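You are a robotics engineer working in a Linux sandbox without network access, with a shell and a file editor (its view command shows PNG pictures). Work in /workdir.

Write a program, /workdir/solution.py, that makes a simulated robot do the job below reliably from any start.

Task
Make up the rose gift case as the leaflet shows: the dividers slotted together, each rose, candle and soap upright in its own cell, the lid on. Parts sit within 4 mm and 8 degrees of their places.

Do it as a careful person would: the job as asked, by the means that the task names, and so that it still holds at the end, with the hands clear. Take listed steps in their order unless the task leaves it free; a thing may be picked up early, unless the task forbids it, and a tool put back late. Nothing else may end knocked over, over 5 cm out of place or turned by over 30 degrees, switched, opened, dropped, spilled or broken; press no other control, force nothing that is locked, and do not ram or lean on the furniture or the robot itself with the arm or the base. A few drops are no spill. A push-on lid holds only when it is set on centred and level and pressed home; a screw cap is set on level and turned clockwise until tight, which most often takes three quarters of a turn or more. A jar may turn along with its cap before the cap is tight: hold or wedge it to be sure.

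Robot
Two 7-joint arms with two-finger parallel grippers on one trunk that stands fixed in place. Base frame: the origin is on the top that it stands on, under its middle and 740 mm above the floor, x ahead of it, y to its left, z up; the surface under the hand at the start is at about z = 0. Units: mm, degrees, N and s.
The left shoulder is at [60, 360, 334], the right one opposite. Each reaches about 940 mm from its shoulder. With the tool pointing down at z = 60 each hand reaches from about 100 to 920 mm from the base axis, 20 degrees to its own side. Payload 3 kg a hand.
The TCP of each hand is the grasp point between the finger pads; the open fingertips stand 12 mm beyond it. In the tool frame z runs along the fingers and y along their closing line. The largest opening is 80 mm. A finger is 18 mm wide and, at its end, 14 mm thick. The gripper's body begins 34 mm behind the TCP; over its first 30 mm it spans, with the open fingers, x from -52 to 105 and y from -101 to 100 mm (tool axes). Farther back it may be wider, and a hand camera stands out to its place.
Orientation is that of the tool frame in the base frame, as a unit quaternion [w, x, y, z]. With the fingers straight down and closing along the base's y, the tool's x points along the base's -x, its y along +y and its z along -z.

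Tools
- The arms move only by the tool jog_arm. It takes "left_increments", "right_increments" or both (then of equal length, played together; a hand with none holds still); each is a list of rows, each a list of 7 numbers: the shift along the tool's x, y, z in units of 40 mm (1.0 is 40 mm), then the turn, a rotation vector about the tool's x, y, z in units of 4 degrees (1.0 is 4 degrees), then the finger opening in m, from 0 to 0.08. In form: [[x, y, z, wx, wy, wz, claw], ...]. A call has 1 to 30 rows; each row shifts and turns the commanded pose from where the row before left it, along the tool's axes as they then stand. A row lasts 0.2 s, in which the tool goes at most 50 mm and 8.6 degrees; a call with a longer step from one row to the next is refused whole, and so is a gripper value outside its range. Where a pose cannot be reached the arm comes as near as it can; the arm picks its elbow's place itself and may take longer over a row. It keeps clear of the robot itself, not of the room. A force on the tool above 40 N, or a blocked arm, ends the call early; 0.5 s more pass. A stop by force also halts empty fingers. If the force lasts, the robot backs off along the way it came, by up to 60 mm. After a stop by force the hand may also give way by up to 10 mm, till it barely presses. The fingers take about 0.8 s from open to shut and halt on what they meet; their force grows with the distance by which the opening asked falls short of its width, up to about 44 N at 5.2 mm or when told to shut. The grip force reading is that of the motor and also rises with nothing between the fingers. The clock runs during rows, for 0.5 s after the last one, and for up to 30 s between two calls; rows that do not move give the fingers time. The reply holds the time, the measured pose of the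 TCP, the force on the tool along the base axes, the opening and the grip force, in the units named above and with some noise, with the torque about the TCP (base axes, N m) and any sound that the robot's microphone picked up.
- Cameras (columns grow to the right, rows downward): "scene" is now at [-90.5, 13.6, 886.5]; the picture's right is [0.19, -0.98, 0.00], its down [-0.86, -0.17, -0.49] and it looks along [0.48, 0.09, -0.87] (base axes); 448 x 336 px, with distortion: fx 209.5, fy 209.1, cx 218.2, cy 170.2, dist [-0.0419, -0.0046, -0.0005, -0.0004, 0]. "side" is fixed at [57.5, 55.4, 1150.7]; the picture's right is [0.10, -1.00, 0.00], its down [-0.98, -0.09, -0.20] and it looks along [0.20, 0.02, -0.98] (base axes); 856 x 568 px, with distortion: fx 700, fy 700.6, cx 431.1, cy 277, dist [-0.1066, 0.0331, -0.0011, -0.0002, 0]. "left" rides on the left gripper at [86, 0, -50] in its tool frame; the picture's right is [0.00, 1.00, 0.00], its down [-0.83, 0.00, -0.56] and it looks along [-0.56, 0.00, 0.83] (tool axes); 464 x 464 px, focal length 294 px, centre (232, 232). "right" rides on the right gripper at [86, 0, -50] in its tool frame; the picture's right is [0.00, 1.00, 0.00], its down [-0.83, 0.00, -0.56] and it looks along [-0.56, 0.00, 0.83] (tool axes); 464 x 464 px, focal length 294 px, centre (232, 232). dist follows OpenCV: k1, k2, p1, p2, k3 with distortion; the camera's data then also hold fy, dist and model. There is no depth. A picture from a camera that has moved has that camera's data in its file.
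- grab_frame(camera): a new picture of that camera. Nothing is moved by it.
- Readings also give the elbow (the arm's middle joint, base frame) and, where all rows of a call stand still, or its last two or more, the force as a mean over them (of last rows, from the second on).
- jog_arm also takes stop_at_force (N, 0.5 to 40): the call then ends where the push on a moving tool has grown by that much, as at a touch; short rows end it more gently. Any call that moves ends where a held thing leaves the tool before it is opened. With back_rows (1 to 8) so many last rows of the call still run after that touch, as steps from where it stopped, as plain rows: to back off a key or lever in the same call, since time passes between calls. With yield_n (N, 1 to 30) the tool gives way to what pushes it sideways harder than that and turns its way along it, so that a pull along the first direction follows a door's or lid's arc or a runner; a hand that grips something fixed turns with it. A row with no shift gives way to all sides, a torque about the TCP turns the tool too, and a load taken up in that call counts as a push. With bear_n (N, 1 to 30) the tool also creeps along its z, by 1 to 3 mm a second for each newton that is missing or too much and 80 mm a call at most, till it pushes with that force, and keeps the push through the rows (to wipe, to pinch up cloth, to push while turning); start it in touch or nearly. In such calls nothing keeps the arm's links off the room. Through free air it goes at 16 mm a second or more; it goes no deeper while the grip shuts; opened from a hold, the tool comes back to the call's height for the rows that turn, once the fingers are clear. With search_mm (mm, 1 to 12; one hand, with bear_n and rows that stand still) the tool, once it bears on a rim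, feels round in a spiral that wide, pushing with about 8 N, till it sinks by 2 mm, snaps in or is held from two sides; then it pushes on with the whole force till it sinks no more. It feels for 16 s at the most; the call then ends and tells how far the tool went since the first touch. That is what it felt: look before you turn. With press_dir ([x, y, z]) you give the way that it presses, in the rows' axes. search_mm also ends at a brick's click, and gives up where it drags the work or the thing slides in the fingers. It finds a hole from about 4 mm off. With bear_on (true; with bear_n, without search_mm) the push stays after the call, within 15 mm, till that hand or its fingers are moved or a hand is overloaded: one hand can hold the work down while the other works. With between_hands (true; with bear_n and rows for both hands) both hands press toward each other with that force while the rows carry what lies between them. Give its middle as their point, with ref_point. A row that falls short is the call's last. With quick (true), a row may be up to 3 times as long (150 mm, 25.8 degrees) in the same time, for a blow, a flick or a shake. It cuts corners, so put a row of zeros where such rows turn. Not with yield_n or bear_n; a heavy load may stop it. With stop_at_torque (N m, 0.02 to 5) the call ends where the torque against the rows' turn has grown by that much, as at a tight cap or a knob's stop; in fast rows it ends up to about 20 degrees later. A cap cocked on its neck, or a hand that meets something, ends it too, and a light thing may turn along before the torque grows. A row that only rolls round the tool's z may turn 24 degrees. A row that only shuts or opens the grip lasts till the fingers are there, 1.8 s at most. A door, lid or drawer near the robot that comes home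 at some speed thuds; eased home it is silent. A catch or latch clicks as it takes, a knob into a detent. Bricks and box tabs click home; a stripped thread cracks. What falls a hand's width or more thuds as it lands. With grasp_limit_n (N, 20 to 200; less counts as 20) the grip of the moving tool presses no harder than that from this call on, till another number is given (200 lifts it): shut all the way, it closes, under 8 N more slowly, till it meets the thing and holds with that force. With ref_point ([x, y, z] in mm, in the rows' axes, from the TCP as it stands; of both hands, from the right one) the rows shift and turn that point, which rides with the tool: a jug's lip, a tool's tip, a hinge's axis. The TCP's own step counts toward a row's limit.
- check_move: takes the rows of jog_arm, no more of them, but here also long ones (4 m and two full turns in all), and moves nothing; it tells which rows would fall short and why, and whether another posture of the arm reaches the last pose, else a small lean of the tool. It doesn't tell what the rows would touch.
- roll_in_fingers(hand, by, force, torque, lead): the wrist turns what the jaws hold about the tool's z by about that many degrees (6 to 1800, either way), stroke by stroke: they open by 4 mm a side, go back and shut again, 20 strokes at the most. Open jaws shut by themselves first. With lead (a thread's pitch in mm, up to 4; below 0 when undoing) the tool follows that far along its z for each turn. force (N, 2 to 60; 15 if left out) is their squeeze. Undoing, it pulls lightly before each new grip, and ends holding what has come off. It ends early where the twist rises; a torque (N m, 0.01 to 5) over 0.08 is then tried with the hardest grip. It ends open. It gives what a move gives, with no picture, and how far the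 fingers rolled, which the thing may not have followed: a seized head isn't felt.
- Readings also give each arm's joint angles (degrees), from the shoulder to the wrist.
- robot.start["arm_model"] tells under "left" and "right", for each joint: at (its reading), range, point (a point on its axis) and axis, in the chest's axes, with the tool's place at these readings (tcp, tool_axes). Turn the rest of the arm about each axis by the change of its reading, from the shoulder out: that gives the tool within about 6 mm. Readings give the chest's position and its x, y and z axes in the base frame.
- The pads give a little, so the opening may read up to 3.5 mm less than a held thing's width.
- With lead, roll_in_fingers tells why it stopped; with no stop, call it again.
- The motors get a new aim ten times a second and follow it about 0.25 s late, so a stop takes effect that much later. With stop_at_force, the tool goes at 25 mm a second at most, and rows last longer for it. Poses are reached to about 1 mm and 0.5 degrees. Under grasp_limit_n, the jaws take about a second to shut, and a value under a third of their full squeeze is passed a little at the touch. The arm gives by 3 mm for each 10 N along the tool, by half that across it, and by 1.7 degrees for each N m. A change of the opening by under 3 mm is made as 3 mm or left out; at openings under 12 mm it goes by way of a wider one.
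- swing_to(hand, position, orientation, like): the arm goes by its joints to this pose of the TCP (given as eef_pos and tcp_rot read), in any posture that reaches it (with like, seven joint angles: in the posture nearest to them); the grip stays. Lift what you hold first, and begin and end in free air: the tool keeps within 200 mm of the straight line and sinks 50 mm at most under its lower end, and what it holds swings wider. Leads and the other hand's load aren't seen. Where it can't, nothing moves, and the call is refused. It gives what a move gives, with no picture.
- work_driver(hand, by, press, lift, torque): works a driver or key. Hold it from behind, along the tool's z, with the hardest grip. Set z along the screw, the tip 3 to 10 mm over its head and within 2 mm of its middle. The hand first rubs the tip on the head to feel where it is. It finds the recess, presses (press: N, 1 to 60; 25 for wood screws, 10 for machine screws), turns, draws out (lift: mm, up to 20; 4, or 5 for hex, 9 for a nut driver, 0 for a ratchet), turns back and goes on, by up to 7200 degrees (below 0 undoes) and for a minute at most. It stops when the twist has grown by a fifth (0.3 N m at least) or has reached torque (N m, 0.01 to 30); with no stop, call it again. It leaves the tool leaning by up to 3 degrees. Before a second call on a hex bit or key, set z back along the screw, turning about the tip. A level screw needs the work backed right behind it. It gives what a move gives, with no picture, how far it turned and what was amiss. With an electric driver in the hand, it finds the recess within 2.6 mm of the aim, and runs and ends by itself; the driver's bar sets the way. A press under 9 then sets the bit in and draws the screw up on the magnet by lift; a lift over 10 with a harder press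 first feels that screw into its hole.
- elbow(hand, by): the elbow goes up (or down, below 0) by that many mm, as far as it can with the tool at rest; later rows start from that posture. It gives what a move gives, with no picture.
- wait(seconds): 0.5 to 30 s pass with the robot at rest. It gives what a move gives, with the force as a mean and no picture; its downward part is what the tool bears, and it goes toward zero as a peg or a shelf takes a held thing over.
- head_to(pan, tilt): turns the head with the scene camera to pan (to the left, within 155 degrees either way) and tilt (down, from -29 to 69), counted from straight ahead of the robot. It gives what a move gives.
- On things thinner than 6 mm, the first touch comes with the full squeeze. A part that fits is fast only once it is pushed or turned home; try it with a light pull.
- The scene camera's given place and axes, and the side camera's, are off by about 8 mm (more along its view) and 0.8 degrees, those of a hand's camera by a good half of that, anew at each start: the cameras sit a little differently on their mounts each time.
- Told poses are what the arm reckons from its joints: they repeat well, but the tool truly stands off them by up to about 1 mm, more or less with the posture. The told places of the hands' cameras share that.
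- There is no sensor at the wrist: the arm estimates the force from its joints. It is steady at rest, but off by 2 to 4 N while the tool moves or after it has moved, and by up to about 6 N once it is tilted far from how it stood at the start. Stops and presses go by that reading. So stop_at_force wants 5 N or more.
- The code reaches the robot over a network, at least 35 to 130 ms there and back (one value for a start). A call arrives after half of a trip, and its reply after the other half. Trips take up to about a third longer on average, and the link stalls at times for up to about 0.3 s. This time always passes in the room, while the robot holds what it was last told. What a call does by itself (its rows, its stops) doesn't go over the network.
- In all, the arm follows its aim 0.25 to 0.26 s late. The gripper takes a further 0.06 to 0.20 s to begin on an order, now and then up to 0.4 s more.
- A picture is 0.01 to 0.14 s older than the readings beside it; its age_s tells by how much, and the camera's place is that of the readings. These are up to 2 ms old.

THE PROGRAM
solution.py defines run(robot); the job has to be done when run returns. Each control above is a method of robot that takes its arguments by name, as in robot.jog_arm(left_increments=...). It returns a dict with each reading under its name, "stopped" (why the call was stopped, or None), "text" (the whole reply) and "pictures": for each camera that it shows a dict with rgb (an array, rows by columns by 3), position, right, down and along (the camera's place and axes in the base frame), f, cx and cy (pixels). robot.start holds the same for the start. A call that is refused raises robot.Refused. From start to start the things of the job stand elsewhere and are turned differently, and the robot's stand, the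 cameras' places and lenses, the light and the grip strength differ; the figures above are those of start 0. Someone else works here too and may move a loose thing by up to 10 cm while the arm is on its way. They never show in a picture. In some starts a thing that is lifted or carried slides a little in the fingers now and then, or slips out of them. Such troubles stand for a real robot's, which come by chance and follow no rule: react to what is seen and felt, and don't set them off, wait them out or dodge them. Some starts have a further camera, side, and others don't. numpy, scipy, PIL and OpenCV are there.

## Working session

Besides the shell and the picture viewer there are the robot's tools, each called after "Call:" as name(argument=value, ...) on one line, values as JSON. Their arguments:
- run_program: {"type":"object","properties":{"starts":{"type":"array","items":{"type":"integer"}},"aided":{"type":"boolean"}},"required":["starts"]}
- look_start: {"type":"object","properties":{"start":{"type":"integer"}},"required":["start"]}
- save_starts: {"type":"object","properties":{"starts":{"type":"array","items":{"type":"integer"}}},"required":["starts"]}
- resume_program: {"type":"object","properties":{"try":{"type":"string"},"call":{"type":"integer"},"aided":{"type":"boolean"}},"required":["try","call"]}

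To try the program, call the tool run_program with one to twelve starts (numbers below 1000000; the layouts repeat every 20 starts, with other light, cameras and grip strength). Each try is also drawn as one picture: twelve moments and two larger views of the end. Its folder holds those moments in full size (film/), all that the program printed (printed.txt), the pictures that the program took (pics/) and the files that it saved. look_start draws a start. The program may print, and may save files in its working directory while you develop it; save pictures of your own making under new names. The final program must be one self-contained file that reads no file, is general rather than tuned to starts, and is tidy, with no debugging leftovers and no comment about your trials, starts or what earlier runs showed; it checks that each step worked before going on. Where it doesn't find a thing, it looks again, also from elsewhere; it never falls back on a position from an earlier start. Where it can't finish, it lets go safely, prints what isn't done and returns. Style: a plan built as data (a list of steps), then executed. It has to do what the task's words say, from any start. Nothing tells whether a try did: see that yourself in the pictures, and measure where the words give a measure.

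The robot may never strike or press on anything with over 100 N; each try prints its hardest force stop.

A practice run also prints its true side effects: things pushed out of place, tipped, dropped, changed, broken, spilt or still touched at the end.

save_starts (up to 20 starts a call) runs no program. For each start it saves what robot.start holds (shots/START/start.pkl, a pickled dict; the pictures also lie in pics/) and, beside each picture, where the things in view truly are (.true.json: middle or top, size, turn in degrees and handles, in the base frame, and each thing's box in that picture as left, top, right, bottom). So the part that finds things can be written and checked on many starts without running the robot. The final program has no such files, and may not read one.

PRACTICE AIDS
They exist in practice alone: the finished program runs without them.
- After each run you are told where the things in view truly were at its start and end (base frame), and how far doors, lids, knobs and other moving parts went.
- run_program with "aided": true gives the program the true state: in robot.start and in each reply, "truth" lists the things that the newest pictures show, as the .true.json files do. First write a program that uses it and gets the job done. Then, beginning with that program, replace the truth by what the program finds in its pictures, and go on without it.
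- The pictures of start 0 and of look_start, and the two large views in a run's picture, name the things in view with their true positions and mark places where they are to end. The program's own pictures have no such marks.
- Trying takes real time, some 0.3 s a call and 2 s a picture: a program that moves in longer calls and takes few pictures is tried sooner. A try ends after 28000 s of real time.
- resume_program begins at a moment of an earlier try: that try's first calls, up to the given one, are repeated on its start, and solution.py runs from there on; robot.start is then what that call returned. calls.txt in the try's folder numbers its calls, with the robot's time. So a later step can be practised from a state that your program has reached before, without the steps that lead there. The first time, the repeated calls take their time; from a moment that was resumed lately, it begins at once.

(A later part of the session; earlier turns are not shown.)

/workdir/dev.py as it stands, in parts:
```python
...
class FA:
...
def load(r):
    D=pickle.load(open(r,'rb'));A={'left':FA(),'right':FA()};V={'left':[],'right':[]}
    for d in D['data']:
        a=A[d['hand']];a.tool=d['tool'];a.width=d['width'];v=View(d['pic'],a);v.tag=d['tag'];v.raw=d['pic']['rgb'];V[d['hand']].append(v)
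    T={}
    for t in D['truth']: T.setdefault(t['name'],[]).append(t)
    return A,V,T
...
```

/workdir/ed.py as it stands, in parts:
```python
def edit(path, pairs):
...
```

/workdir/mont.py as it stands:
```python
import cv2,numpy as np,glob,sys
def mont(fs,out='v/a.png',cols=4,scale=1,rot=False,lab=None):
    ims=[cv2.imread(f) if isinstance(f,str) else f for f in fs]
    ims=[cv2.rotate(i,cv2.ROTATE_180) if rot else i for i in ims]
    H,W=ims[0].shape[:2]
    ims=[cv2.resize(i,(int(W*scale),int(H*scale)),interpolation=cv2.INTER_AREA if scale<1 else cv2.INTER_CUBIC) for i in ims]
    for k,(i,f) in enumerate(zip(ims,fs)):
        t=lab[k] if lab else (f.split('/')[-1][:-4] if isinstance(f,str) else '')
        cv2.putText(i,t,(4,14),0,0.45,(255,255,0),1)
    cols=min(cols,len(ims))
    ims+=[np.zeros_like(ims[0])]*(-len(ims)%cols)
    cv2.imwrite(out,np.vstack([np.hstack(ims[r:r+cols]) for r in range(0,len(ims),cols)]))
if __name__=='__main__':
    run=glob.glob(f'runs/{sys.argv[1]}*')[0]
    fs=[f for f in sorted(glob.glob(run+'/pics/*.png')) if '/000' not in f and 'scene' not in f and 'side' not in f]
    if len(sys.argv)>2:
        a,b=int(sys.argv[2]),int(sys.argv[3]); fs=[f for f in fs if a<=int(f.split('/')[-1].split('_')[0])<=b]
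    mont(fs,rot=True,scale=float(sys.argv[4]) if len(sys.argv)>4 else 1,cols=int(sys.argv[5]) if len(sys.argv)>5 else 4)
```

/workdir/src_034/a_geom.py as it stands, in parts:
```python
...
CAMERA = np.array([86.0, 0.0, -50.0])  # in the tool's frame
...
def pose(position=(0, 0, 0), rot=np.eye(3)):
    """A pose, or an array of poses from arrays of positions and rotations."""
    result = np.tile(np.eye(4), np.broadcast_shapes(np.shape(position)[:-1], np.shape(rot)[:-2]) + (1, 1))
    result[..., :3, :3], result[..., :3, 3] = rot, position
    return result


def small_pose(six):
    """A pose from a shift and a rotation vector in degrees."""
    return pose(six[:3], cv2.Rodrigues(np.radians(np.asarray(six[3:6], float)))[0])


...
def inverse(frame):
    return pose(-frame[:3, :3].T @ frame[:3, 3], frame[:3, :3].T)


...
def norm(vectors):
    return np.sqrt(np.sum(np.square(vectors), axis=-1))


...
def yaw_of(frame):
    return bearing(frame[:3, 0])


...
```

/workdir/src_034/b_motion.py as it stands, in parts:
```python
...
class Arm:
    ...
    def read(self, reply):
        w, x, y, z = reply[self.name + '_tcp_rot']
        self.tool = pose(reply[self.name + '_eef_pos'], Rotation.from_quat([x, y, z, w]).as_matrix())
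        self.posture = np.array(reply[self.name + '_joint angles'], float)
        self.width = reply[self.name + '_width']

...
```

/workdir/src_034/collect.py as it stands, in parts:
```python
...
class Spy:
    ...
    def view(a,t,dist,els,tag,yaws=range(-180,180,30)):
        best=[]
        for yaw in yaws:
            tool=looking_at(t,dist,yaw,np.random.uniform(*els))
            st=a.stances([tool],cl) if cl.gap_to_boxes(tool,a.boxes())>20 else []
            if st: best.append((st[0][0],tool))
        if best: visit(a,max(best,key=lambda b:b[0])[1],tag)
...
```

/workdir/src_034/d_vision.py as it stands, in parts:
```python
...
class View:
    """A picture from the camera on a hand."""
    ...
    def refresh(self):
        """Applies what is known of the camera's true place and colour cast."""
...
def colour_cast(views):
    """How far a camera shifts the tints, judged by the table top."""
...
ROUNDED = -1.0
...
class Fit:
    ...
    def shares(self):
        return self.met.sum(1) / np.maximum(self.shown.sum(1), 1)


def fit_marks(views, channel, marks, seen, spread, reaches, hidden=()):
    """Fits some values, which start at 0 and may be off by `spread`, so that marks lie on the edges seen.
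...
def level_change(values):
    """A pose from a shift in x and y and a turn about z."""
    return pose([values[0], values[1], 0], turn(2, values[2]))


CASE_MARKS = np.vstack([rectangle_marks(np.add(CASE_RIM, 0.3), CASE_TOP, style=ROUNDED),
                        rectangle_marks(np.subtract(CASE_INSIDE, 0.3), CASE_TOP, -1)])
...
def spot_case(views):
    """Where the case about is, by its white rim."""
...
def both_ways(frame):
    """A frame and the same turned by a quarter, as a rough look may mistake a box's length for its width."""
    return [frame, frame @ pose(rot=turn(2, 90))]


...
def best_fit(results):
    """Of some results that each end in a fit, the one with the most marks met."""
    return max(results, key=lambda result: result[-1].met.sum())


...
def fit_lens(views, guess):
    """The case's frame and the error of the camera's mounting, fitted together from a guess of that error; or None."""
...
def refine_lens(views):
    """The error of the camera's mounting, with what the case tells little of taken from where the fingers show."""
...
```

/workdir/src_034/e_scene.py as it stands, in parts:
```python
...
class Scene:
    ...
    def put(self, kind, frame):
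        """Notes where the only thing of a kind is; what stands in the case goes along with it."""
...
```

View /workdir/runs/035_start93/film.png

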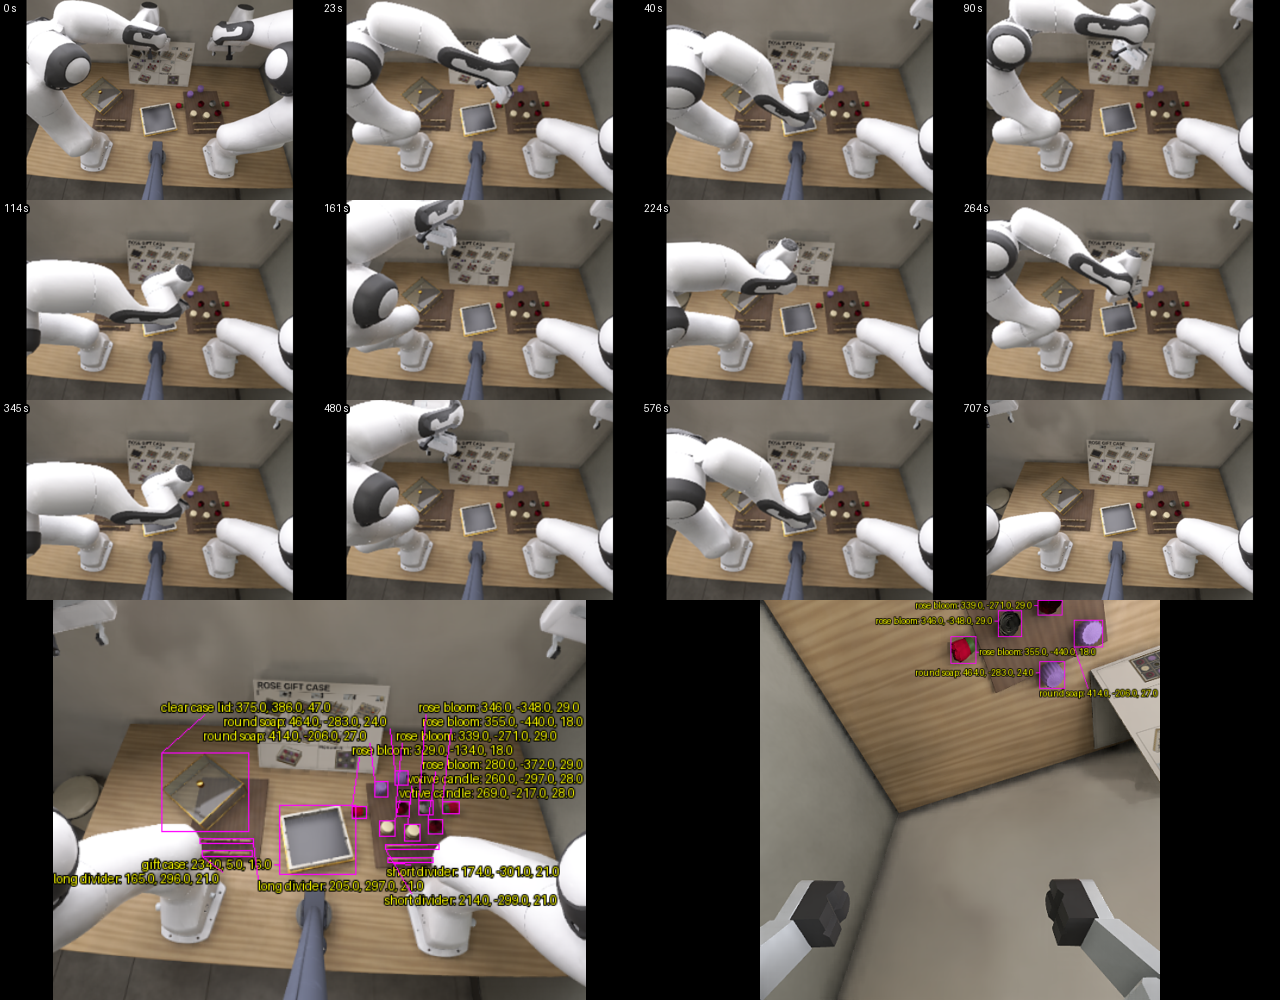

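```bash
cd /workdir; python3 mont.py 035_start93 1 75 0.9 4; cat runs/035_start93/pics/012_left.json; cat src/z_dev.py | head -110
```

```text
{"position": [380.5, 449.8, 441.1], "right": [-0.2944, 0.9554, 0.023], "down": [0.9499, 0.2899, 0.1164], "along": [0.1046, 0.0562, -0.993], "f": 294.0, "cx": 232.0, "cy": 232.0, "age_s": 0.043}
import pickle, time, traceback, base64, zlib
np.set_printoptions(linewidth=250, suppress=True, precision=1)
_LOG = open('log.txt', 'w'); _DATA = []; _STATES = []; _STATE = dict(n=0, truth=None, t=0, call=0)
def LOG(*a):
    print(*[round(float(x), 2) if isinstance(x, (float, np.floating)) else x for x in a], file=_LOG, flush=True)
def SNAP(arm, tag):
    _STATE['tag'] = tag; return arm.look()
class Spy:
    def __init__(s, r): s._r = r; s.start = r.start; s.Refused = r.Refused
    def __getattr__(s, n):
        f = getattr(s._r, n)
        def g(**k):
            try: o = f(**k)
            except Exception as e:
                LOG('  ##', n, 'REFUSED', e); raise
            _STATE['call'] += 1
            h = k.get('hand') or ('left' if 'left_increments' in k else 'right')
            if o.get('truth'): _STATE['truth'] = o['truth']
            if n == 'check_move':
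                if 'short' in o['text']: LOG('  ##', n, o['text'][:150])
            elif n not in ('grab_frame', 'wait'):
                LOG('  ##', _STATE['call'], n[:5], h[0], o['time_s'], np.array(o[h + '_eef_pos']), np.round(o[h + '_joint angles']).astype(int), len(k.get(h + '_increments', [])), 'F', np.array(o[h + '_force']), 'w', o[h + '_width'], o['stopped'] or '', o['text'][o['text'].find('sound'):][:60] if 'sound' in o['text'] else '')
            return o
        return g
def _plain(t): return (t.kind, t.frame.copy(), t.step and (t.step.kind, t.step.cell), t.fallen)
_look = Arm.look
def look(self):
    _STATE['truth'] = None
    v = _look(self); tag = _STATE.pop('tag', None) or '/'.join(f.name for f in traceback.extract_stack()[-7:-1] if f.name not in ('run', 'views_of', 'go_look', '<listcomp>', 'tries', 'work', 'attempt_'))
    job = _STATE['job']; v.number = len(_DATA)
    _DATA.append(dict(tag=tag, hand=self.name, pic=v.picture, tool=v.tool, width=v.width, lens=self.lens.copy(), cast=self.cast.copy(), truth=_STATE['truth'],
                      things=[_plain(t) for t in job.scene.things], held=job.held and (job.held.kind, job.hold.copy())))
    LOG('  pic', v.number, tag)
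    return v
Arm.look = look
_vinit = View.__init__
def vinit(self, picture, arm): self.picture = picture; _vinit(self, picture, arm)
View.__init__ = vinit
_ARM = ('neighbour', 'load', 'lens', 'cast', 'aim', 'opening', 'tool', 'posture', 'width')
def _dump(job):
    s = job.scene
    return dict(call=_STATE['call'], pic=len(_DATA), things=[_plain(t) for t in s.things], room=s.room.copy(), mat=s.mat.astype('f2'), wood=s.wood.astype('f2'),
                arms=[{k: np.copy(getattr(a, k)) for k in _ARM} for a in job.arms], arm=job.arms.index(job.arm), last_seen=dict(s.last_seen), done=[(t.kind, t.cell) for t in job.done], dropped=set(job.doubted), failures=job.failures,
                held=job.held and _plain(job.held), hold=job.hold, start={k: v for k, v in job.robot.start.items() if k not in ('pictures', 'truth', 'text')})
def _restore(job, d):
    s = job.scene; mk = lambda t: Thing(t[0], t[1], t[2] and Step(*t[2]), *t[3:])
    s.things = [mk(t) for t in d['things']]; s.room = d['room']; s.mat = d['mat'].astype('f4'); s.wood = d['wood'].astype('f4')
    for a, e in zip(job.arms, d['arms']):
        for k in _ARM: setattr(a, k, e[k] if e[k].ndim else float(e[k]))
    job.arm = job.arms[d['arm']]; s.last_seen = d.get('last_seen', {}); job.done = {Step(*t) for t in d['done']} if 'done' in d else {t.step for t in s.things if t.step}; job.doubted = d.get('dropped', set()); job.failures = d.get('failures', 0); job.held = d['held'] and mk(d['held']); job.hold = d['hold']
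def MARK(job, tag=''):
    _STATES.append(_dump(job)); LOG('  state', len(_STATES) - 1, 'call', _STATE['call'], tag)
_attempt = Job.attempt
def attempt_(self, step): MARK(self); return _attempt(self, step)
Job.attempt = attempt_
RESUME = None
_jinit = Job.__init__
def jinit(self, robot):
    _STATE['job'] = self
    if RESUME:
        d = pickle.loads(zlib.decompress(base64.b64decode(RESUME))); robot.start = d['start']; _STATE['call'] = d['call']
    _jinit(self, robot)
    if RESUME: _restore(self, d); self.prepare = lambda: None
Job.__init__ = jinit
MAIN = run
def run(robot):
    t0 = time.process_time(); spy = Spy(robot)
    try: MAIN(spy)
    except BaseException:
        LOG(traceback.format_exc()); print(traceback.format_exc()[-600:])
    finally:
        LOG('cpu', time.process_time() - t0)
        for d in _DATA:
            p = dict(d['pic']); p['rgb'] = cv2.imencode('.png', np.asarray(p['rgb']))[1]; d['pic'] = p
        pickle.dump(dict(data=_DATA, states=_STATES, start={k: v for k, v in spy.start.items() if k != 'pictures'}), open('data.pkl', 'wb'))
```

View /workdir/v/a.png

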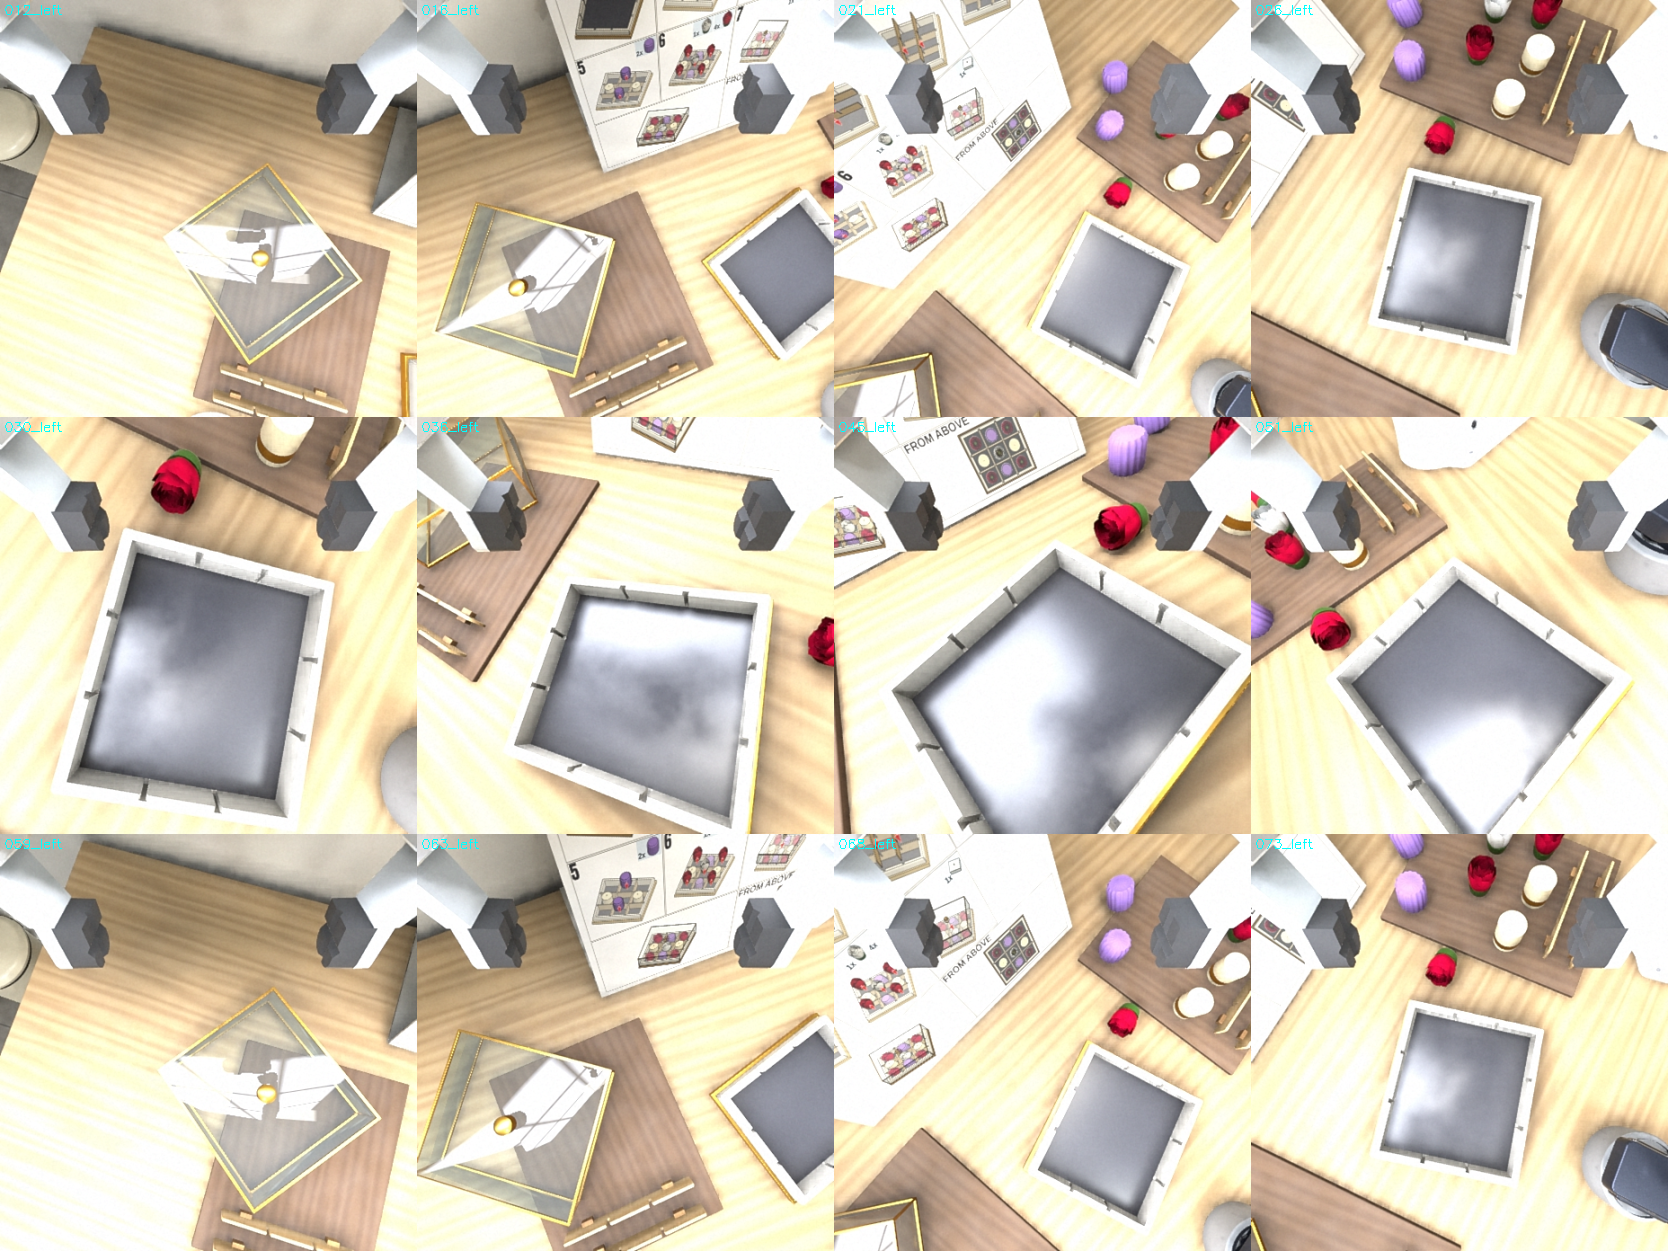

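```bash
cd /workdir; cat > pj.py <<'E'
exec(open('dev.py').read())
import json
MOUNT=pose(CAMERA,np.array([[0,1,0],[-np.cos(np.radians(34)),0,-np.sin(np.radians(34))],[-np.sin(np.radians(34)),0,np.cos(np.radians(34))]]).T)
def pj(run,n,arm=None,width=80):
    f=[g for g in glob.glob(f'runs/{run}/pics/{n:03d}_*.png') if 'left' in g or 'right' in g][0]
    p=json.load(open(f[:-3]+'json'));p['rgb']=cv2.imread(f)[...,::-1].copy()
    told=pose(p['position'],np.array([p[a] for a in('right','down','along')]).T)
    a=arm or FA();a.tool=told@inverse(MOUNT);a.width=width
    v=View(p,a);v.raw=p['rgb'];v.n=n;return v
def nums(run): return sorted({int(f.split('/')[-1].split('_')[0]) for f in glob.glob(f'runs/{run}/pics/*.png')}-{0})
E
cat > t86.py <<'E'
exec(open('pj.py').read())
a=FA();views=[pj('035_start93',n,a) for n in (26,30,36,45,51)]
print('cast',colour_cast([pj('035_start93',n,a) for n in (12,16,21)]))
rng=np.random.default_rng(0)
for k in range(4):
    guess=rng.normal(0,[4,4,9,.3,.3,.3])
    def seen(x,view): return inverse(view.told@small_pose(guess+x[3:]))@frame@level_change(x)
    for each in views: each.camera=each.told@small_pose(guess)
    for frame in both_ways(spot_case(views[:2])):
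        fit=fit_marks(views,'blue',CASE_MARKS,seen,[20,20,10,6,6,10,1,1,1],(14,10,7,5,3,2,2))
        f=frame@level_change(fit.values);out=CASE_MARKS[:,9]==ROUNDED
        print(f[:2,3],round(yaw_of(f),1),guess+fit.values[3:],fit.shares(),'outer',fit.met[:,out].sum(1),fit.shown[:,out].sum(1),'inner',fit.met[:,~out].sum(1),fit.shown[:,~out].sum(1))
E
python3 t86.py
cat > t87.py <<'E'
import glob,cv2,numpy as np
rows=[]
for d in sorted(glob.glob('runs/0[23][0-9]_start*')):
    r=[]
    for h in('left','right'):
        fs=sorted(glob.glob(f'{d}/pics/*_{h}.png'),key=lambda f:int(f.split('/')[-1].split('_')[0]))[1:9]
        if len(fs)<8: continue
        im=np.array([cv2.imread(f) for f in fs])
        rows.append((float((im[...,2]>250).mean()),float((im.min(-1)>250).mean()),float(im.mean()),d[5:],h))
rows.sort(reverse=True)
for r in rows[:14]+rows[-3:]: print('%.2f %.2f %.0f'%r[:3],*r[3:])
print(len(rows)); print(sorted((round(r[2]),r[3],r[4]) for r in rows)[:6])
E
python3 t87.py
```

```text
cast [-2.52  1.79]
[234.22   5.34] 103.9 [0.4  3.63 1.37 0.11 0.31 0.3 ] [0.95 0.88 0.85 0.78 0.72] outer [126 156 109 108 118] [130 176 115 116 127] inner [149 140 126  89  84] [160 160 160 138 152]
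[226.99   9.57] -168.0 [-14.93  -1.63   3.78  -1.15   2.32   3.85] [0.45 0.28 0.36 0.2  0.13] outer [82 42 47 15  4] [130 171 115 115 122] inner [49 51 49 34 32] [160 160 152 130 151]
[234.21   5.34] 103.9 [0.43 3.72 1.39 0.14 0.3  0.31] [0.94 0.88 0.87 0.77 0.72] outer [123 156 113 108 117] [130 176 116 116 127] inner [149 138 126  88  85] [160 160 160 138 152]
[235.07   5.44] -170.6 [ 12.63  -5.38 -21.6   -2.8   -2.55   3.14] [0.36 0.28 0.44 0.48 0.42] outer [60 61 45 27 80] [ 88 158  88 112 126] inner [29 28 63 98 39] [160 160 160 147 160]
[194.68  -6.52] 18.8 [  1.55 -13.69 -14.08  -1.56  -0.75  -3.42] [0.17 0.12 0.41 0.27 0.2 ] outer [ 2 14 63  3 44] [ 88 134  99  84  88] inner [40 22 34 51  6] [160 160 135 113 160]
[208.19  -2.22] 104.6 [  9.23 -16.59 -12.84  -3.75  -1.79  -0.44] [0.33 0.33 0.37 0.16 0.23] outer [ 3 36 48 16 36] [ 88 130 101 104  88] inner [80 61 44 20 20] [160 160 148 127 160]
[234.21   5.33] 103.9 [0.43 3.75 1.4  0.14 0.3  0.31] [0.94 0.88 0.87 0.77 0.72] outer [123 157 113 108 118] [130 176 116 116 127] inner [149 139 126  88  84] [160 160 160 138 152]
[228.68  12.8 ] -166.8 [  6.71  -9.02 -20.34  -2.88  -1.92   0.13] [0.51 0.34 0.37 0.37 0.31] outer [42 51 22 46 22] [ 42 172  88 116 125] inner [62 61 69 49 67] [160 160 160 141 158]
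0.45 0.14 197 035_start93 left
0.15 0.05 166 033_start66 left
0.07 0.02 149 033_start78 right
0.07 0.03 153 028_start40 left
0.06 0.01 140 035_start95 right
0.06 0.03 153 034_start84 right
0.06 0.01 141 030_start53 left
0.04 0.02 140 025_start19 right
0.04 0.02 123 034_start90 right
0.04 0.01 143 028_start42 right
0.04 0.03 146 034_start84 left
0.03 0.03 143 030_start54 left
0.03 0.01 136 028_start49 left
0.03 0.02 141 034_start82 left
0.00 0.00 105 033_start78 left
0.00 0.00 102 035_start94 right
0.00 0.00 100 033_start63 right
160
[(100, '033_start63', 'right'), (102, '035_start94', 'right'), (105, '033_start78', 'left'), (107, '033_start67', 'right'), (108, '026_start33', 'right'), (109, '035_start96', 'right')]
```

```bash
cd /workdir; python3 - <<'E'
import re
L=open('runs/035_start77/calls.txt').read().splitlines()
print(len(L)); print([l for l in L if len(l.split())>4][:10])
E
cat runs/035_start77/printed.txt; ls runs/035_start77/film
```

```text
924
[]
candle at (-1, 0): the candle is off its place
candle at (-1, 0): the left arm fell short by 506 mm and 108 degrees
candle at (-1, 0): the fingers did not shut on the candle
red rose at (1, -1): the red rose is off its place
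The gift case is made up.
00_0s.png
01_33s.png
02_85s.png
03_125s.png
04_176s.png
05_280s.png
06_393s.png
07_607s.png
08_710s.png
09_836s.png
10_1032s.png
11_1158s.png
```

```bash
cd /workdir; python3 - <<'E'
import json,glob,numpy as np
L=open('runs/035_start77/calls.txt').read().splitlines()
P={int(f.split('/')[-1].split('_')[0]):f for f in glob.glob('runs/035_start77/pics/*.json')}
prev=0
ks=sorted(P)
print(ks)
out=[]
for l in L:
    n,t,_,name=l.split();n=int(n);t=float(t)
    if 330<t<620: out.append(f'{n}:{name[:2]}{t-prev:.1f}'+(f'@{t:.0f}\n' if name=='grab_frame' else ''))
    prev=t
print(' '.join(out))
for k in ks:
    if 260<k<520: print(k,P[k].split('_')[-1][:-5],json.load(open(P[k]))['position'],end=' | ')
E
```

```text
[0, 11, 15, 20, 24, 29, 36, 42, 48, 56, 60, 65, 69, 74, 79, 83, 87, 92, 96, 107, 120, 132, 137, 141, 146, 154, 166, 176, 180, 188, 192, 202, 217, 228, 232, 237, 243, 251, 265, 281, 285, 289, 293, 299, 311, 322, 326, 331, 335, 342, 348, 358, 370, 411, 415, 427, 449, 454, 460, 471, 475, 483, 488, 496, 513, 524, 533, 539, 544, 557, 568, 572, 576, 583, 594, 605, 611, 615, 619, 624, 635, 652, 657, 662, 674, 685, 689, 693, 699, 711, 722, 726, 730, 735, 747, 756, 778, 782, 793, 804, 815, 821, 830, 837, 850, 864, 868, 873, 878, 889, 900, 904, 908, 912, 916, 920, 924, 929, 933, 937, 941, 945, 955, 966, 978, 982]
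272:jo4.4 273:wa1.1 274:gr0.0@334
 275:jo1.1 276:jo0.7 277:jo0.8 278:jo0.7 279:jo3.6 280:jo1.1 281:jo1.6 282:ch0.2 283:jo1.6 284:wa1.0 285:gr0.1@346
 286:ch0.4 287:jo2.2 288:wa1.0 289:gr0.1@350
 290:ch0.3 291:jo1.9 292:wa1.1 293:gr0.0@353
 294:ch1.7 295:jo1.6 296:wa1.0 297:gr0.1@358
 298:sw1.1 299:sw1.5 300:sw1.5 301:sw1.5 302:sw1.0 303:wa1.0 304:gr0.1@366
 305:jo4.9 306:ch0.2 307:jo1.5 308:wa1.1 309:gr0.0@373
 310:ch0.2 311:jo0.8 312:jo2.9 313:jo1.6 314:jo0.9 315:jo1.4 316:ch0.6 317:jo3.3 318:wa1.1 319:gr0.0@386
 320:jo1.1 321:jo0.8 322:jo0.7 323:jo0.8 324:jo4.0 325:jo1.1 326:jo1.5 327:ch0.3 328:jo1.5 329:wa1.1 330:gr0.0@399
 331:jo1.5 332:jo7.2 333:ch0.2 334:jo2.1 335:ch0.0 336:jo0.8 337:jo2.9 338:jo0.8 339:jo0.7 340:jo0.8 341:jo1.5 342:jo1.0 343:jo1.4 344:sw3.6 345:sw2.0 346:sw1.4 347:sw1.0 348:sw1.0 349:sw1.0 350:sw1.3 351:sw1.4 352:sw1.3 353:sw1.2 354:sw1.8 355:ch0.0 356:jo1.6 357:jo3.0 358:jo1.3 359:jo1.6 360:sw1.6 361:sw1.5 362:sw1.5 363:sw1.5 364:sw1.4 365:sw1.0 366:wa1.1 367:gr0.0@454
 368:ch0.4 369:jo1.9 370:wa1.1 371:gr0.0@457
 372:jo5.9 373:sw1.2 374:sw1.4 375:sw1.2 376:sw1.2 377:sw1.6 378:sw1.5 379:sw1.3 380:ch0.1 381:wa1.0 382:gr0.1@474
 383:ch0.2 384:jo0.7 385:jo3.0 386:jo0.7 387:jo1.6 388:jo0.9 389:jo1.8 390:ch1.3 391:jo1.9 392:ch0.9 393:jo4.9 394:jo1.6 395:jo2.4 396:jo1.4 397:jo1.5 398:sw1.5 399:sw1.3 400:sw1.4 401:sw1.7 402:wa1.0 403:gr0.1@506
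 404:sw1.7 405:sw1.4 406:sw1.2 407:wa1.0 408:gr0.1@511
 409:jo6.5 410:ch0.2 411:jo1.7 412:wa1.2 413:gr0.0@521
 414:ch0.2 415:jo0.8 416:jo2.9 417:jo2.6 418:jo1.5 419:jo1.4 420:jo1.1 421:ch0.3 422:jo1.3 423:wa1.1 424:gr0.0@534
 425:ch0.4 426:jo1.9 427:wa1.0 428:gr0.1@537
 429:sw3.0 430:sw1.6 431:sw1.2 432:sw1.5 433:sw1.2 434:wa1.0 435:gr0.1@547
 436:sw1.7 437:sw1.5 438:sw1.5 439:wa1.1 440:gr0.0@553
 441:jo6.4 442:sw1.7 443:sw1.4 444:sw1.3 445:sw1.1 446:ch0.1 447:wa1.0 448:gr0.1@566
 449:ch0.2 450:jo0.7 451:jo3.0 452:jo0.7 453:jo0.8 454:jo1.5 455:jo1.0 456:jo1.3 457:sw4.4 458:sw1.3 459:sw1.9 460:sw1.3 461:sw1.9 462:ch0.0 463:wa1.1 464:gr0.0@587
 465:jo1.1 466:jo0.8 467:jo0.7 468:jo0.7 469:jo3.6 470:jo1.4 471:jo1.5 472:ch0.2 473:jo1.6 474:wa1.0 475:gr0.1@600
 476:sw1.2 477:sw1.5 478:sw2.6 479:sw2.0 480:sw2.7 481:sw1.5 482:wa1.1 483:gr0.0@612
 484:sw1.8 485:sw1.4 486:sw1.6 487:sw1.4 488:wa1.1 489:gr0.0@619

265 left [509.7, 40.4, 140.7] | 281 left [424.0, 79.0, 252.0] | 285 left [337.6, -31.5, 253.2] | 289 left [399.0, -197.9, 310.5] | 293 left [262.0, -260.5, 310.0] | 299 left [288.2, -154.9, 159.1] | 311 left [303.5, 170.7, 154.7] | 322 left [369.2, 114.4, 177.2] | 326 left [477.9, -45.7, 306.7] | 331 left [360.5, -139.9, 307.1] | 335 left [351.8, -144.6, 177.7] | 342 left [485.4, -38.6, 177.1] | 348 left [433.6, 9.7, 139.5] | 358 left [318.8, 51.3, 155.4] | 370 left [382.3, -5.8, 177.0] | 411 left [356.5, 463.0, 302.2] | 415 left [274.5, 589.4, 300.9] | 427 left [297.8, 460.2, 165.5] | 449 left [388.5, 544.6, 301.4] | 454 left [290.5, 658.4, 301.6] | 460 left [272.4, 585.3, 165.3] | 471 left [301.0, 635.9, 282.4] | 475 left [391.2, 515.7, 282.2] | 483 left [417.7, 598.9, 301.1] | 488 left [314.1, 708.0, 301.1] | 496 left [282.3, 630.8, 150.3] | 513 left [318.4, 51.0, 155.2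] | 
```

View /workdir/runs/035_start77/film.png

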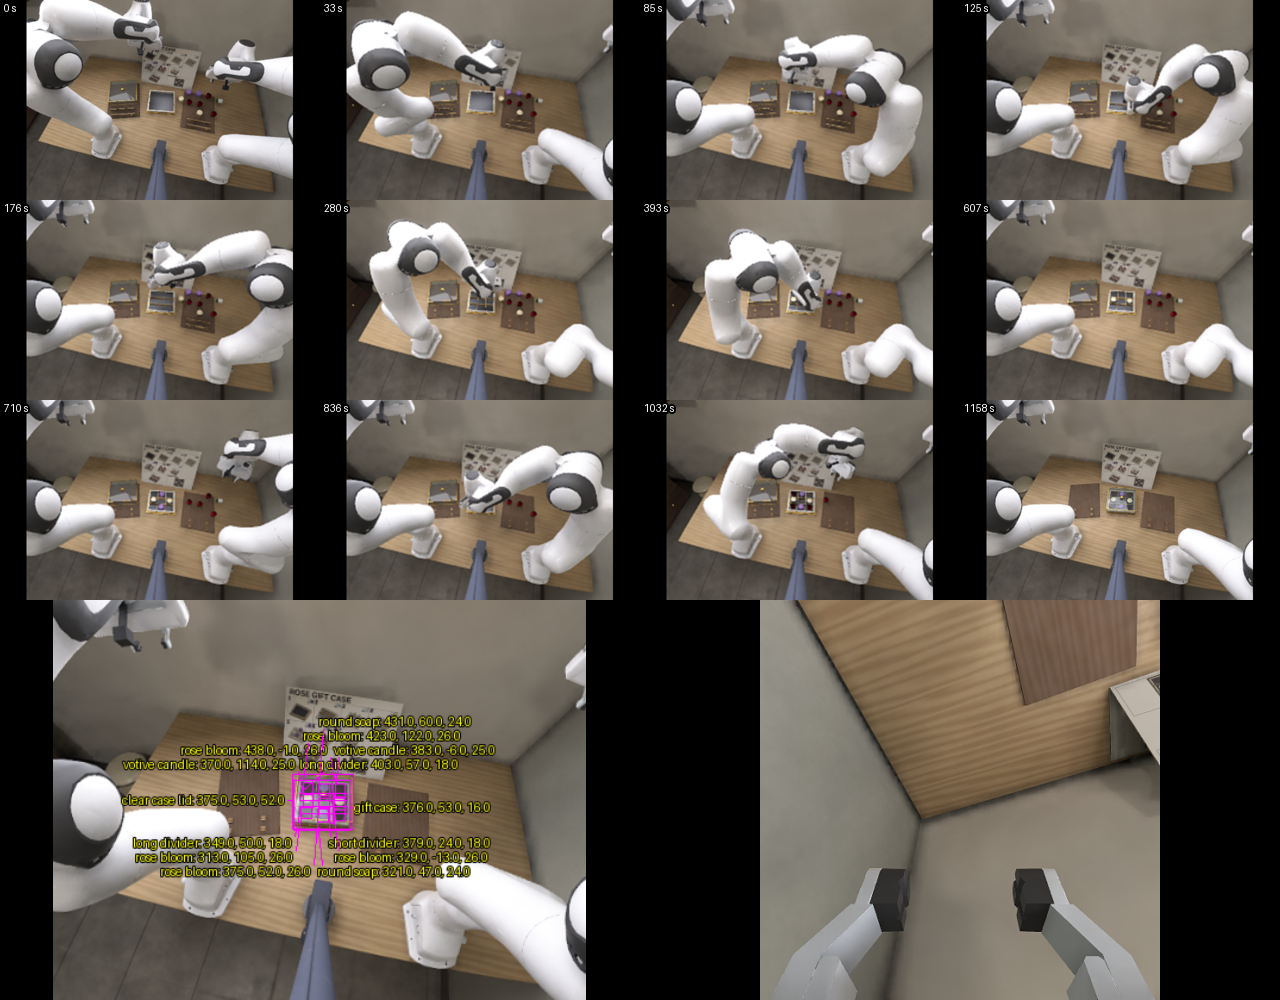

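```bash
cd /workdir; grep -n -A22 'def calibrate' src/e_scene.py; grep -n -A16 'def fit_lens' src/d_vision.py; cat ed.py
```

```text
127:    def calibrate(self, arm, survey):
128-        """Finds the case, and by it how the camera truly sits on the hand."""
129-        arm.cast = colour_cast(survey)
130-        rough = spot_case(survey)
131-        for height in (400, 480, 440):
132-            views = self.views_of(arm, rough[:3, 3] + CASE_TOP * UP,
133-                                  [(20, 0, 330), (30, 0, 200), (-10, -75, 215), (-75, 0, 165), (-10, 75, 215)],
134-                                  [0, 0, 90, 0, -90])
135-            guesses = arm.random.normal(0, [4, 4, 9, 0.3, 0.3, 0.3], (20 * (len(views) > 2), 6))
136-            for frame, arm.lens in filter(None, (fit_lens(views, guess) for guess in guesses)):
137-                self.put('case', frame)
138-                views[0].refresh()
139-                arm.lens = refine_lens(views)
140-                for view in survey:
141-                    view.refresh()
142-                return
143-            rough = spot_case(self.survey(arm, height)[1:])
144-        raise Trouble('the case is not to be seen')
145-
146-    def track_case(self, views, hidden=()):
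147-        """Updates the case's place by some pictures and aligns them to it; returns whether they show it."""
148-        frames = [refit_case(view, self.one('case').frame, list(hidden) + self.solids(*PROFILES)) for view in views]
149-        if any(frame is None for frame in frames):
283:def fit_lens(views, guess):
284-    """The case's frame and the error of the camera's mounting, fitted together from a guess of that error; or None."""
285-    def seen(x, view):
286-        return inverse(view.told @ small_pose(guess + x[3:])) @ frame @ level_change(x)
287-
288-    for each in views:
289-        each.camera = each.told @ small_pose(guess)
290-    for frame in both_ways(spot_case(views[:2])):
291-        fit = fit_marks(views, 'blue', CASE_MARKS, seen, [20, 20, 10, 6, 6, 10, 1, 1, 1], (14, 10, 7, 5, 3, 2, 2))
292-        if fit.shares().min() > 0.8:
293-            return frame @ level_change(fit.values), guess + fit.values[3:]
294-    return None
295-
296-
297-def pad_marks(opening):
298-    """The marks on the edges of the finger pads that the camera sees, in the tool's frame."""
299-    edge, marks = opening / 2 + 9.4, []
def edit(path, pairs):
    s=open(path).read()
    for a,b in pairs:
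        if isinstance(a,tuple):
            assert s.count(a[0])==1,(path,a[0],s.count(a[0]))
            i=s.index(a[0]);j=s.index(a[1],i) if a[1] else len(s);s=s[:i]+b+s[j:]
        else:
            assert s.count(a)==1,(path,a,s.count(a))
            s=s.replace(a,b)
    open(path,'w').write(s)
```

```bash
cd /workdir; cat > e.py <<'E'
exec(open('ed.py').read())
edit('src/d_vision.py',[(('def fit_lens(views, guess):','def pad_marks'),'''def fit_lens(views, guess):
    """The case's frame and the error of the camera's mounting, fitted together from a guess of that error."""
    def seen(x, view):
        return inverse(view.told @ small_pose(guess + x[3:])) @ frame @ level_change(x)

    for each in views:
        each.camera = each.told @ small_pose(guess)
    results = []
    for frame in both_ways(spot_case(views[:2])):
        fit = fit_marks(views, 'blue', CASE_MARKS, seen, [20, 20, 10, 6, 6, 10, 1, 1, 1], (14, 10, 7, 5, 3, 2, 2))
        results.append((frame @ level_change(fit.values), guess + fit.values[3:], fit))
    return best_fit(results)


''')])
edit('src/e_scene.py',[(('            guesses = arm.random.normal(0, [4, 4, 9','            rough = spot_case(self.survey'),'''            guesses = arm.random.normal(0, [4, 4, 9, 0.3, 0.3, 0.3], (20, 6))
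            if len(views) > 2:
                frame, lens, fit = best_fit([fit_lens(views, guess) for guess in guesses])
                if np.median(fit.shares()) > 0.65:
                    self.put('case', frame)
                    arm.lens = lens
                    views[0].refresh()
                    arm.lens = refine_lens(views)
                    for view in survey:
                        view.refresh()
                    return
''')])
E
python3 e.py; nproc
cat > t88.py <<'E'
exec(open('dev.py').read())
from multiprocessing import Pool
cv2.setNumThreads(1)
def job(a):
    run,hand,target=a
    D=pickle.load(open(f'runs/{run}/data.pkl','rb'))['data']
    ds=[d for d in D if d['hand']==hand and 'calibrate' in d['tag']][:5]
    sv=[cv2.imdecode(d['pic']['rgb'],1) for d in D if d['hand']==hand][:8]
    g=1
    if target:
        g=min(np.arange(.4,3,.02),key=lambda g:abs(np.mean([(s[::4,::4]*g).clip(0,255).mean() for s in sv])-target))
    arm=FA();views=[]
    for d in ds:
        arm.tool=d['tool'];arm.width=d['width'];p=dict(d['pic']);p['rgb']=(cv2.imdecode(p['rgb'],1)*g).clip(0,255).round().astype('u1');views.append(View(p,arm))
    t=time.process_time()
    res=[fit_lens(views,x) for x in np.random.default_rng(0).normal(0,[4,4,9,.3,.3,.3],(20,6))]
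    f,l,fit=best_fit(res);t=time.process_time()-t
    good=[norm(r[1][:3]-l[:3])<1.5 for r in res]
    wrong=max([np.median(r[2].shares()) for r,k in zip(res,good) if not k],default=0)
    arm.lens=l;views[0].refresh();l2=refine_lens(views)
    true=[d for d in D if d['hand']==hand][-1]['lens']
    return f'{run} {hand:5} {target:3} g{g:.2f} med {np.median(fit.shares()):.2f} min {fit.shares().min():.2f} good {sum(good):2} wrong {wrong:.2f} refined {int((l2!=l).any())} dlens {l2-true} {t:.0f}s'
runs=[r[5:] for r in sorted(glob.glob('runs/033_*'))][:8]
with Pool() as p:
    for o in p.imap(job,[(r,h,t) for r in runs for h in('left','right') for t in (0,200,80)]): print(o,flush=True)
E
OMP_NUM_THREADS=1 timeout 570 python3 t88.py
```

```text
2
033_start60 left    0 g1.00 med 0.97 min 0.96 good 17 wrong 0.66 refined 1 dlens [ 0.01 -0.    0.   -0.   -0.    0.  ] 32s
033_start60 left  200 g1.88 med 0.91 min 0.80 good 10 wrong 0.73 refined 1 dlens [-0.28 -0.05 -0.11 -0.01  0.14 -0.03] 33s
033_start60 left   80 g0.68 med 0.97 min 0.96 good 20 wrong 0.00 refined 1 dlens [ 0.  0. -0.  0. -0.  0.] 33s
033_start60 right   0 g1.00 med 0.97 min 0.97 good 20 wrong 0.00 refined 1 dlens [0. 0. 0. 0. 0. 0.] 33s
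033_start60 right 200 g1.84 med 0.93 min 0.87 good 11 wrong 0.87 refined 1 dlens [ 0.1  -0.33  0.17 -0.14 -0.03  0.04] 33s
033_start60 right  80 g0.66 med 0.97 min 0.96 good 20 wrong 0.00 refined 1 dlens [ 0.01 -0.01  0.01  0.    0.    0.01] 35s
033_start62 left    0 g1.00 med 0.97 min 0.96 good 15 wrong 0.63 refined 1 dlens [ 0. -0.  0. -0. -0.  0.] 33s
033_start62 left  200 g1.68 med 0.96 min 0.85 good  7 wrong 0.58 refined 1 dlens [-0.35 -0.32 -0.   -0.17  0.17 -0.06] 35s
033_start62 left   80 g0.60 med 0.96 min 0.96 good 15 wrong 0.60 refined 1 dlens [-0.  0.  0.  0.  0. -0.] 33s
033_start62 right   0 g1.00 med 0.97 min 0.96 good 20 wrong 0.00 refined 1 dlens [0. 0. 0. 0. 0. 0.] 34s
033_start62 right 200 g1.78 med 0.97 min 0.96 good 14 wrong 0.18 refined 1 dlens [ 0.2  -0.24  0.02 -0.12 -0.09  0.03] 35s
033_start62 right  80 g0.66 med 0.97 min 0.96 good 20 wrong 0.00 refined 1 dlens [-0. -0.  0. -0. -0.  0.] 34s
033_start63 left    0 g1.00 med 0.95 min 0.91 good 12 wrong 0.63 refined 1 dlens [-0.01 -0.    0.   -0.    0.   -0.  ] 35s
033_start63 left  200 g1.68 med 0.72 min 0.62 good  7 wrong 0.69 refined 1 dlens [-0.85  0.16 -0.33  0.16  0.4  -0.15] 35s
033_start63 left   80 g0.62 med 0.96 min 0.91 good 14 wrong 0.63 refined 1 dlens [ 0.01 -0.    0.   -0.   -0.    0.  ] 35s
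033_start63 right   0 g1.00 med 0.97 min 0.95 good 20 wrong 0.00 refined 1 dlens [ 0.  0. -0.  0. -0.  0.] 35s
033_start63 right 200 g2.20 med 0.95 min 0.92 good 15 wrong 0.22 refined 1 dlens [-0.02 -0.13  0.05 -0.08 -0.   -0.02] 35s
033_start63 right  80 g0.80 med 0.97 min 0.95 good 20 wrong 0.00 refined 1 dlens [ 0.  0.  0.  0. -0. -0.] 34s
033_start65 left    0 g1.00 med 0.96 min 0.96 good 15 wrong 0.96 refined 1 dlens [-0.   -0.    0.01 -0.   -0.   -0.  ] 25s
033_start65 left  200 g1.70 med 0.93 min 0.80 good  9 wrong 0.72 refined 1 dlens [-1.   -0.44 -0.13 -0.19  0.45 -0.17] 33s
033_start65 left   80 g0.62 med 0.96 min 0.96 good 15 wrong 0.96 refined 1 dlens [-0.01 -0.01  0.01 -0.01  0.   -0.  ] 33s
033_start65 right   0 g1.00 med 0.96 min 0.95 good 17 wrong 0.65 refined 1 dlens [ 0. -0.  0. -0. -0.  0.] 29s
033_start65 right 200 g1.84 med 0.94 min 0.88 good  9 wrong 0.94 refined 1 dlens [ 0.11 -0.18  0.07 -0.12 -0.05  0.02] 32s
033_start65 right  80 g0.66 med 0.96 min 0.94 good 20 wrong 0.00 refined 1 dlens [-0.01 -0.    0.01 -0.    0.   -0.  ] 32s
033_start66 left    0 g1.00 med 0.97 min 0.91 good 17 wrong 0.59 refined 1 dlens [ 0.01 -0.   -0.   -0.   -0.    0.  ] 34s
033_start66 left  200 g1.28 med 0.82 min 0.63 good 12 wrong 0.27 refined 1 dlens [-0.65 -0.18 -0.09 -0.07  0.28 -0.11] 35s
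033_start66 left   80 g0.48 med 0.97 min 0.91 good 18 wrong 0.18 refined 1 dlens [ 0.01 -0.    0.   -0.   -0.    0.  ] 34s
033_start66 right   0 g1.00 med 0.97 min 0.95 good 17 wrong 0.53 refined 1 dlens [ 0.01  0.01 -0.01  0.   -0.    0.01] 37s
033_start66 right 200 g1.54 med 0.61 min 0.50 good 11 wrong 0.44 refined 1 dlens [ 0.89 -0.87  0.2  -0.48 -0.41  0.12] 36s
033_start66 right  80 g0.56 med 0.97 min 0.95 good 19 wrong 0.45 refined 1 dlens [-0.02  0.01  0.01  0.    0.01 -0.  ] 34s
033_start67 left    0 g1.00 med 0.96 min 0.96 good 16 wrong 0.79 refined 1 dlens [0. 0. 0. 0. 0. 0.] 32s
```

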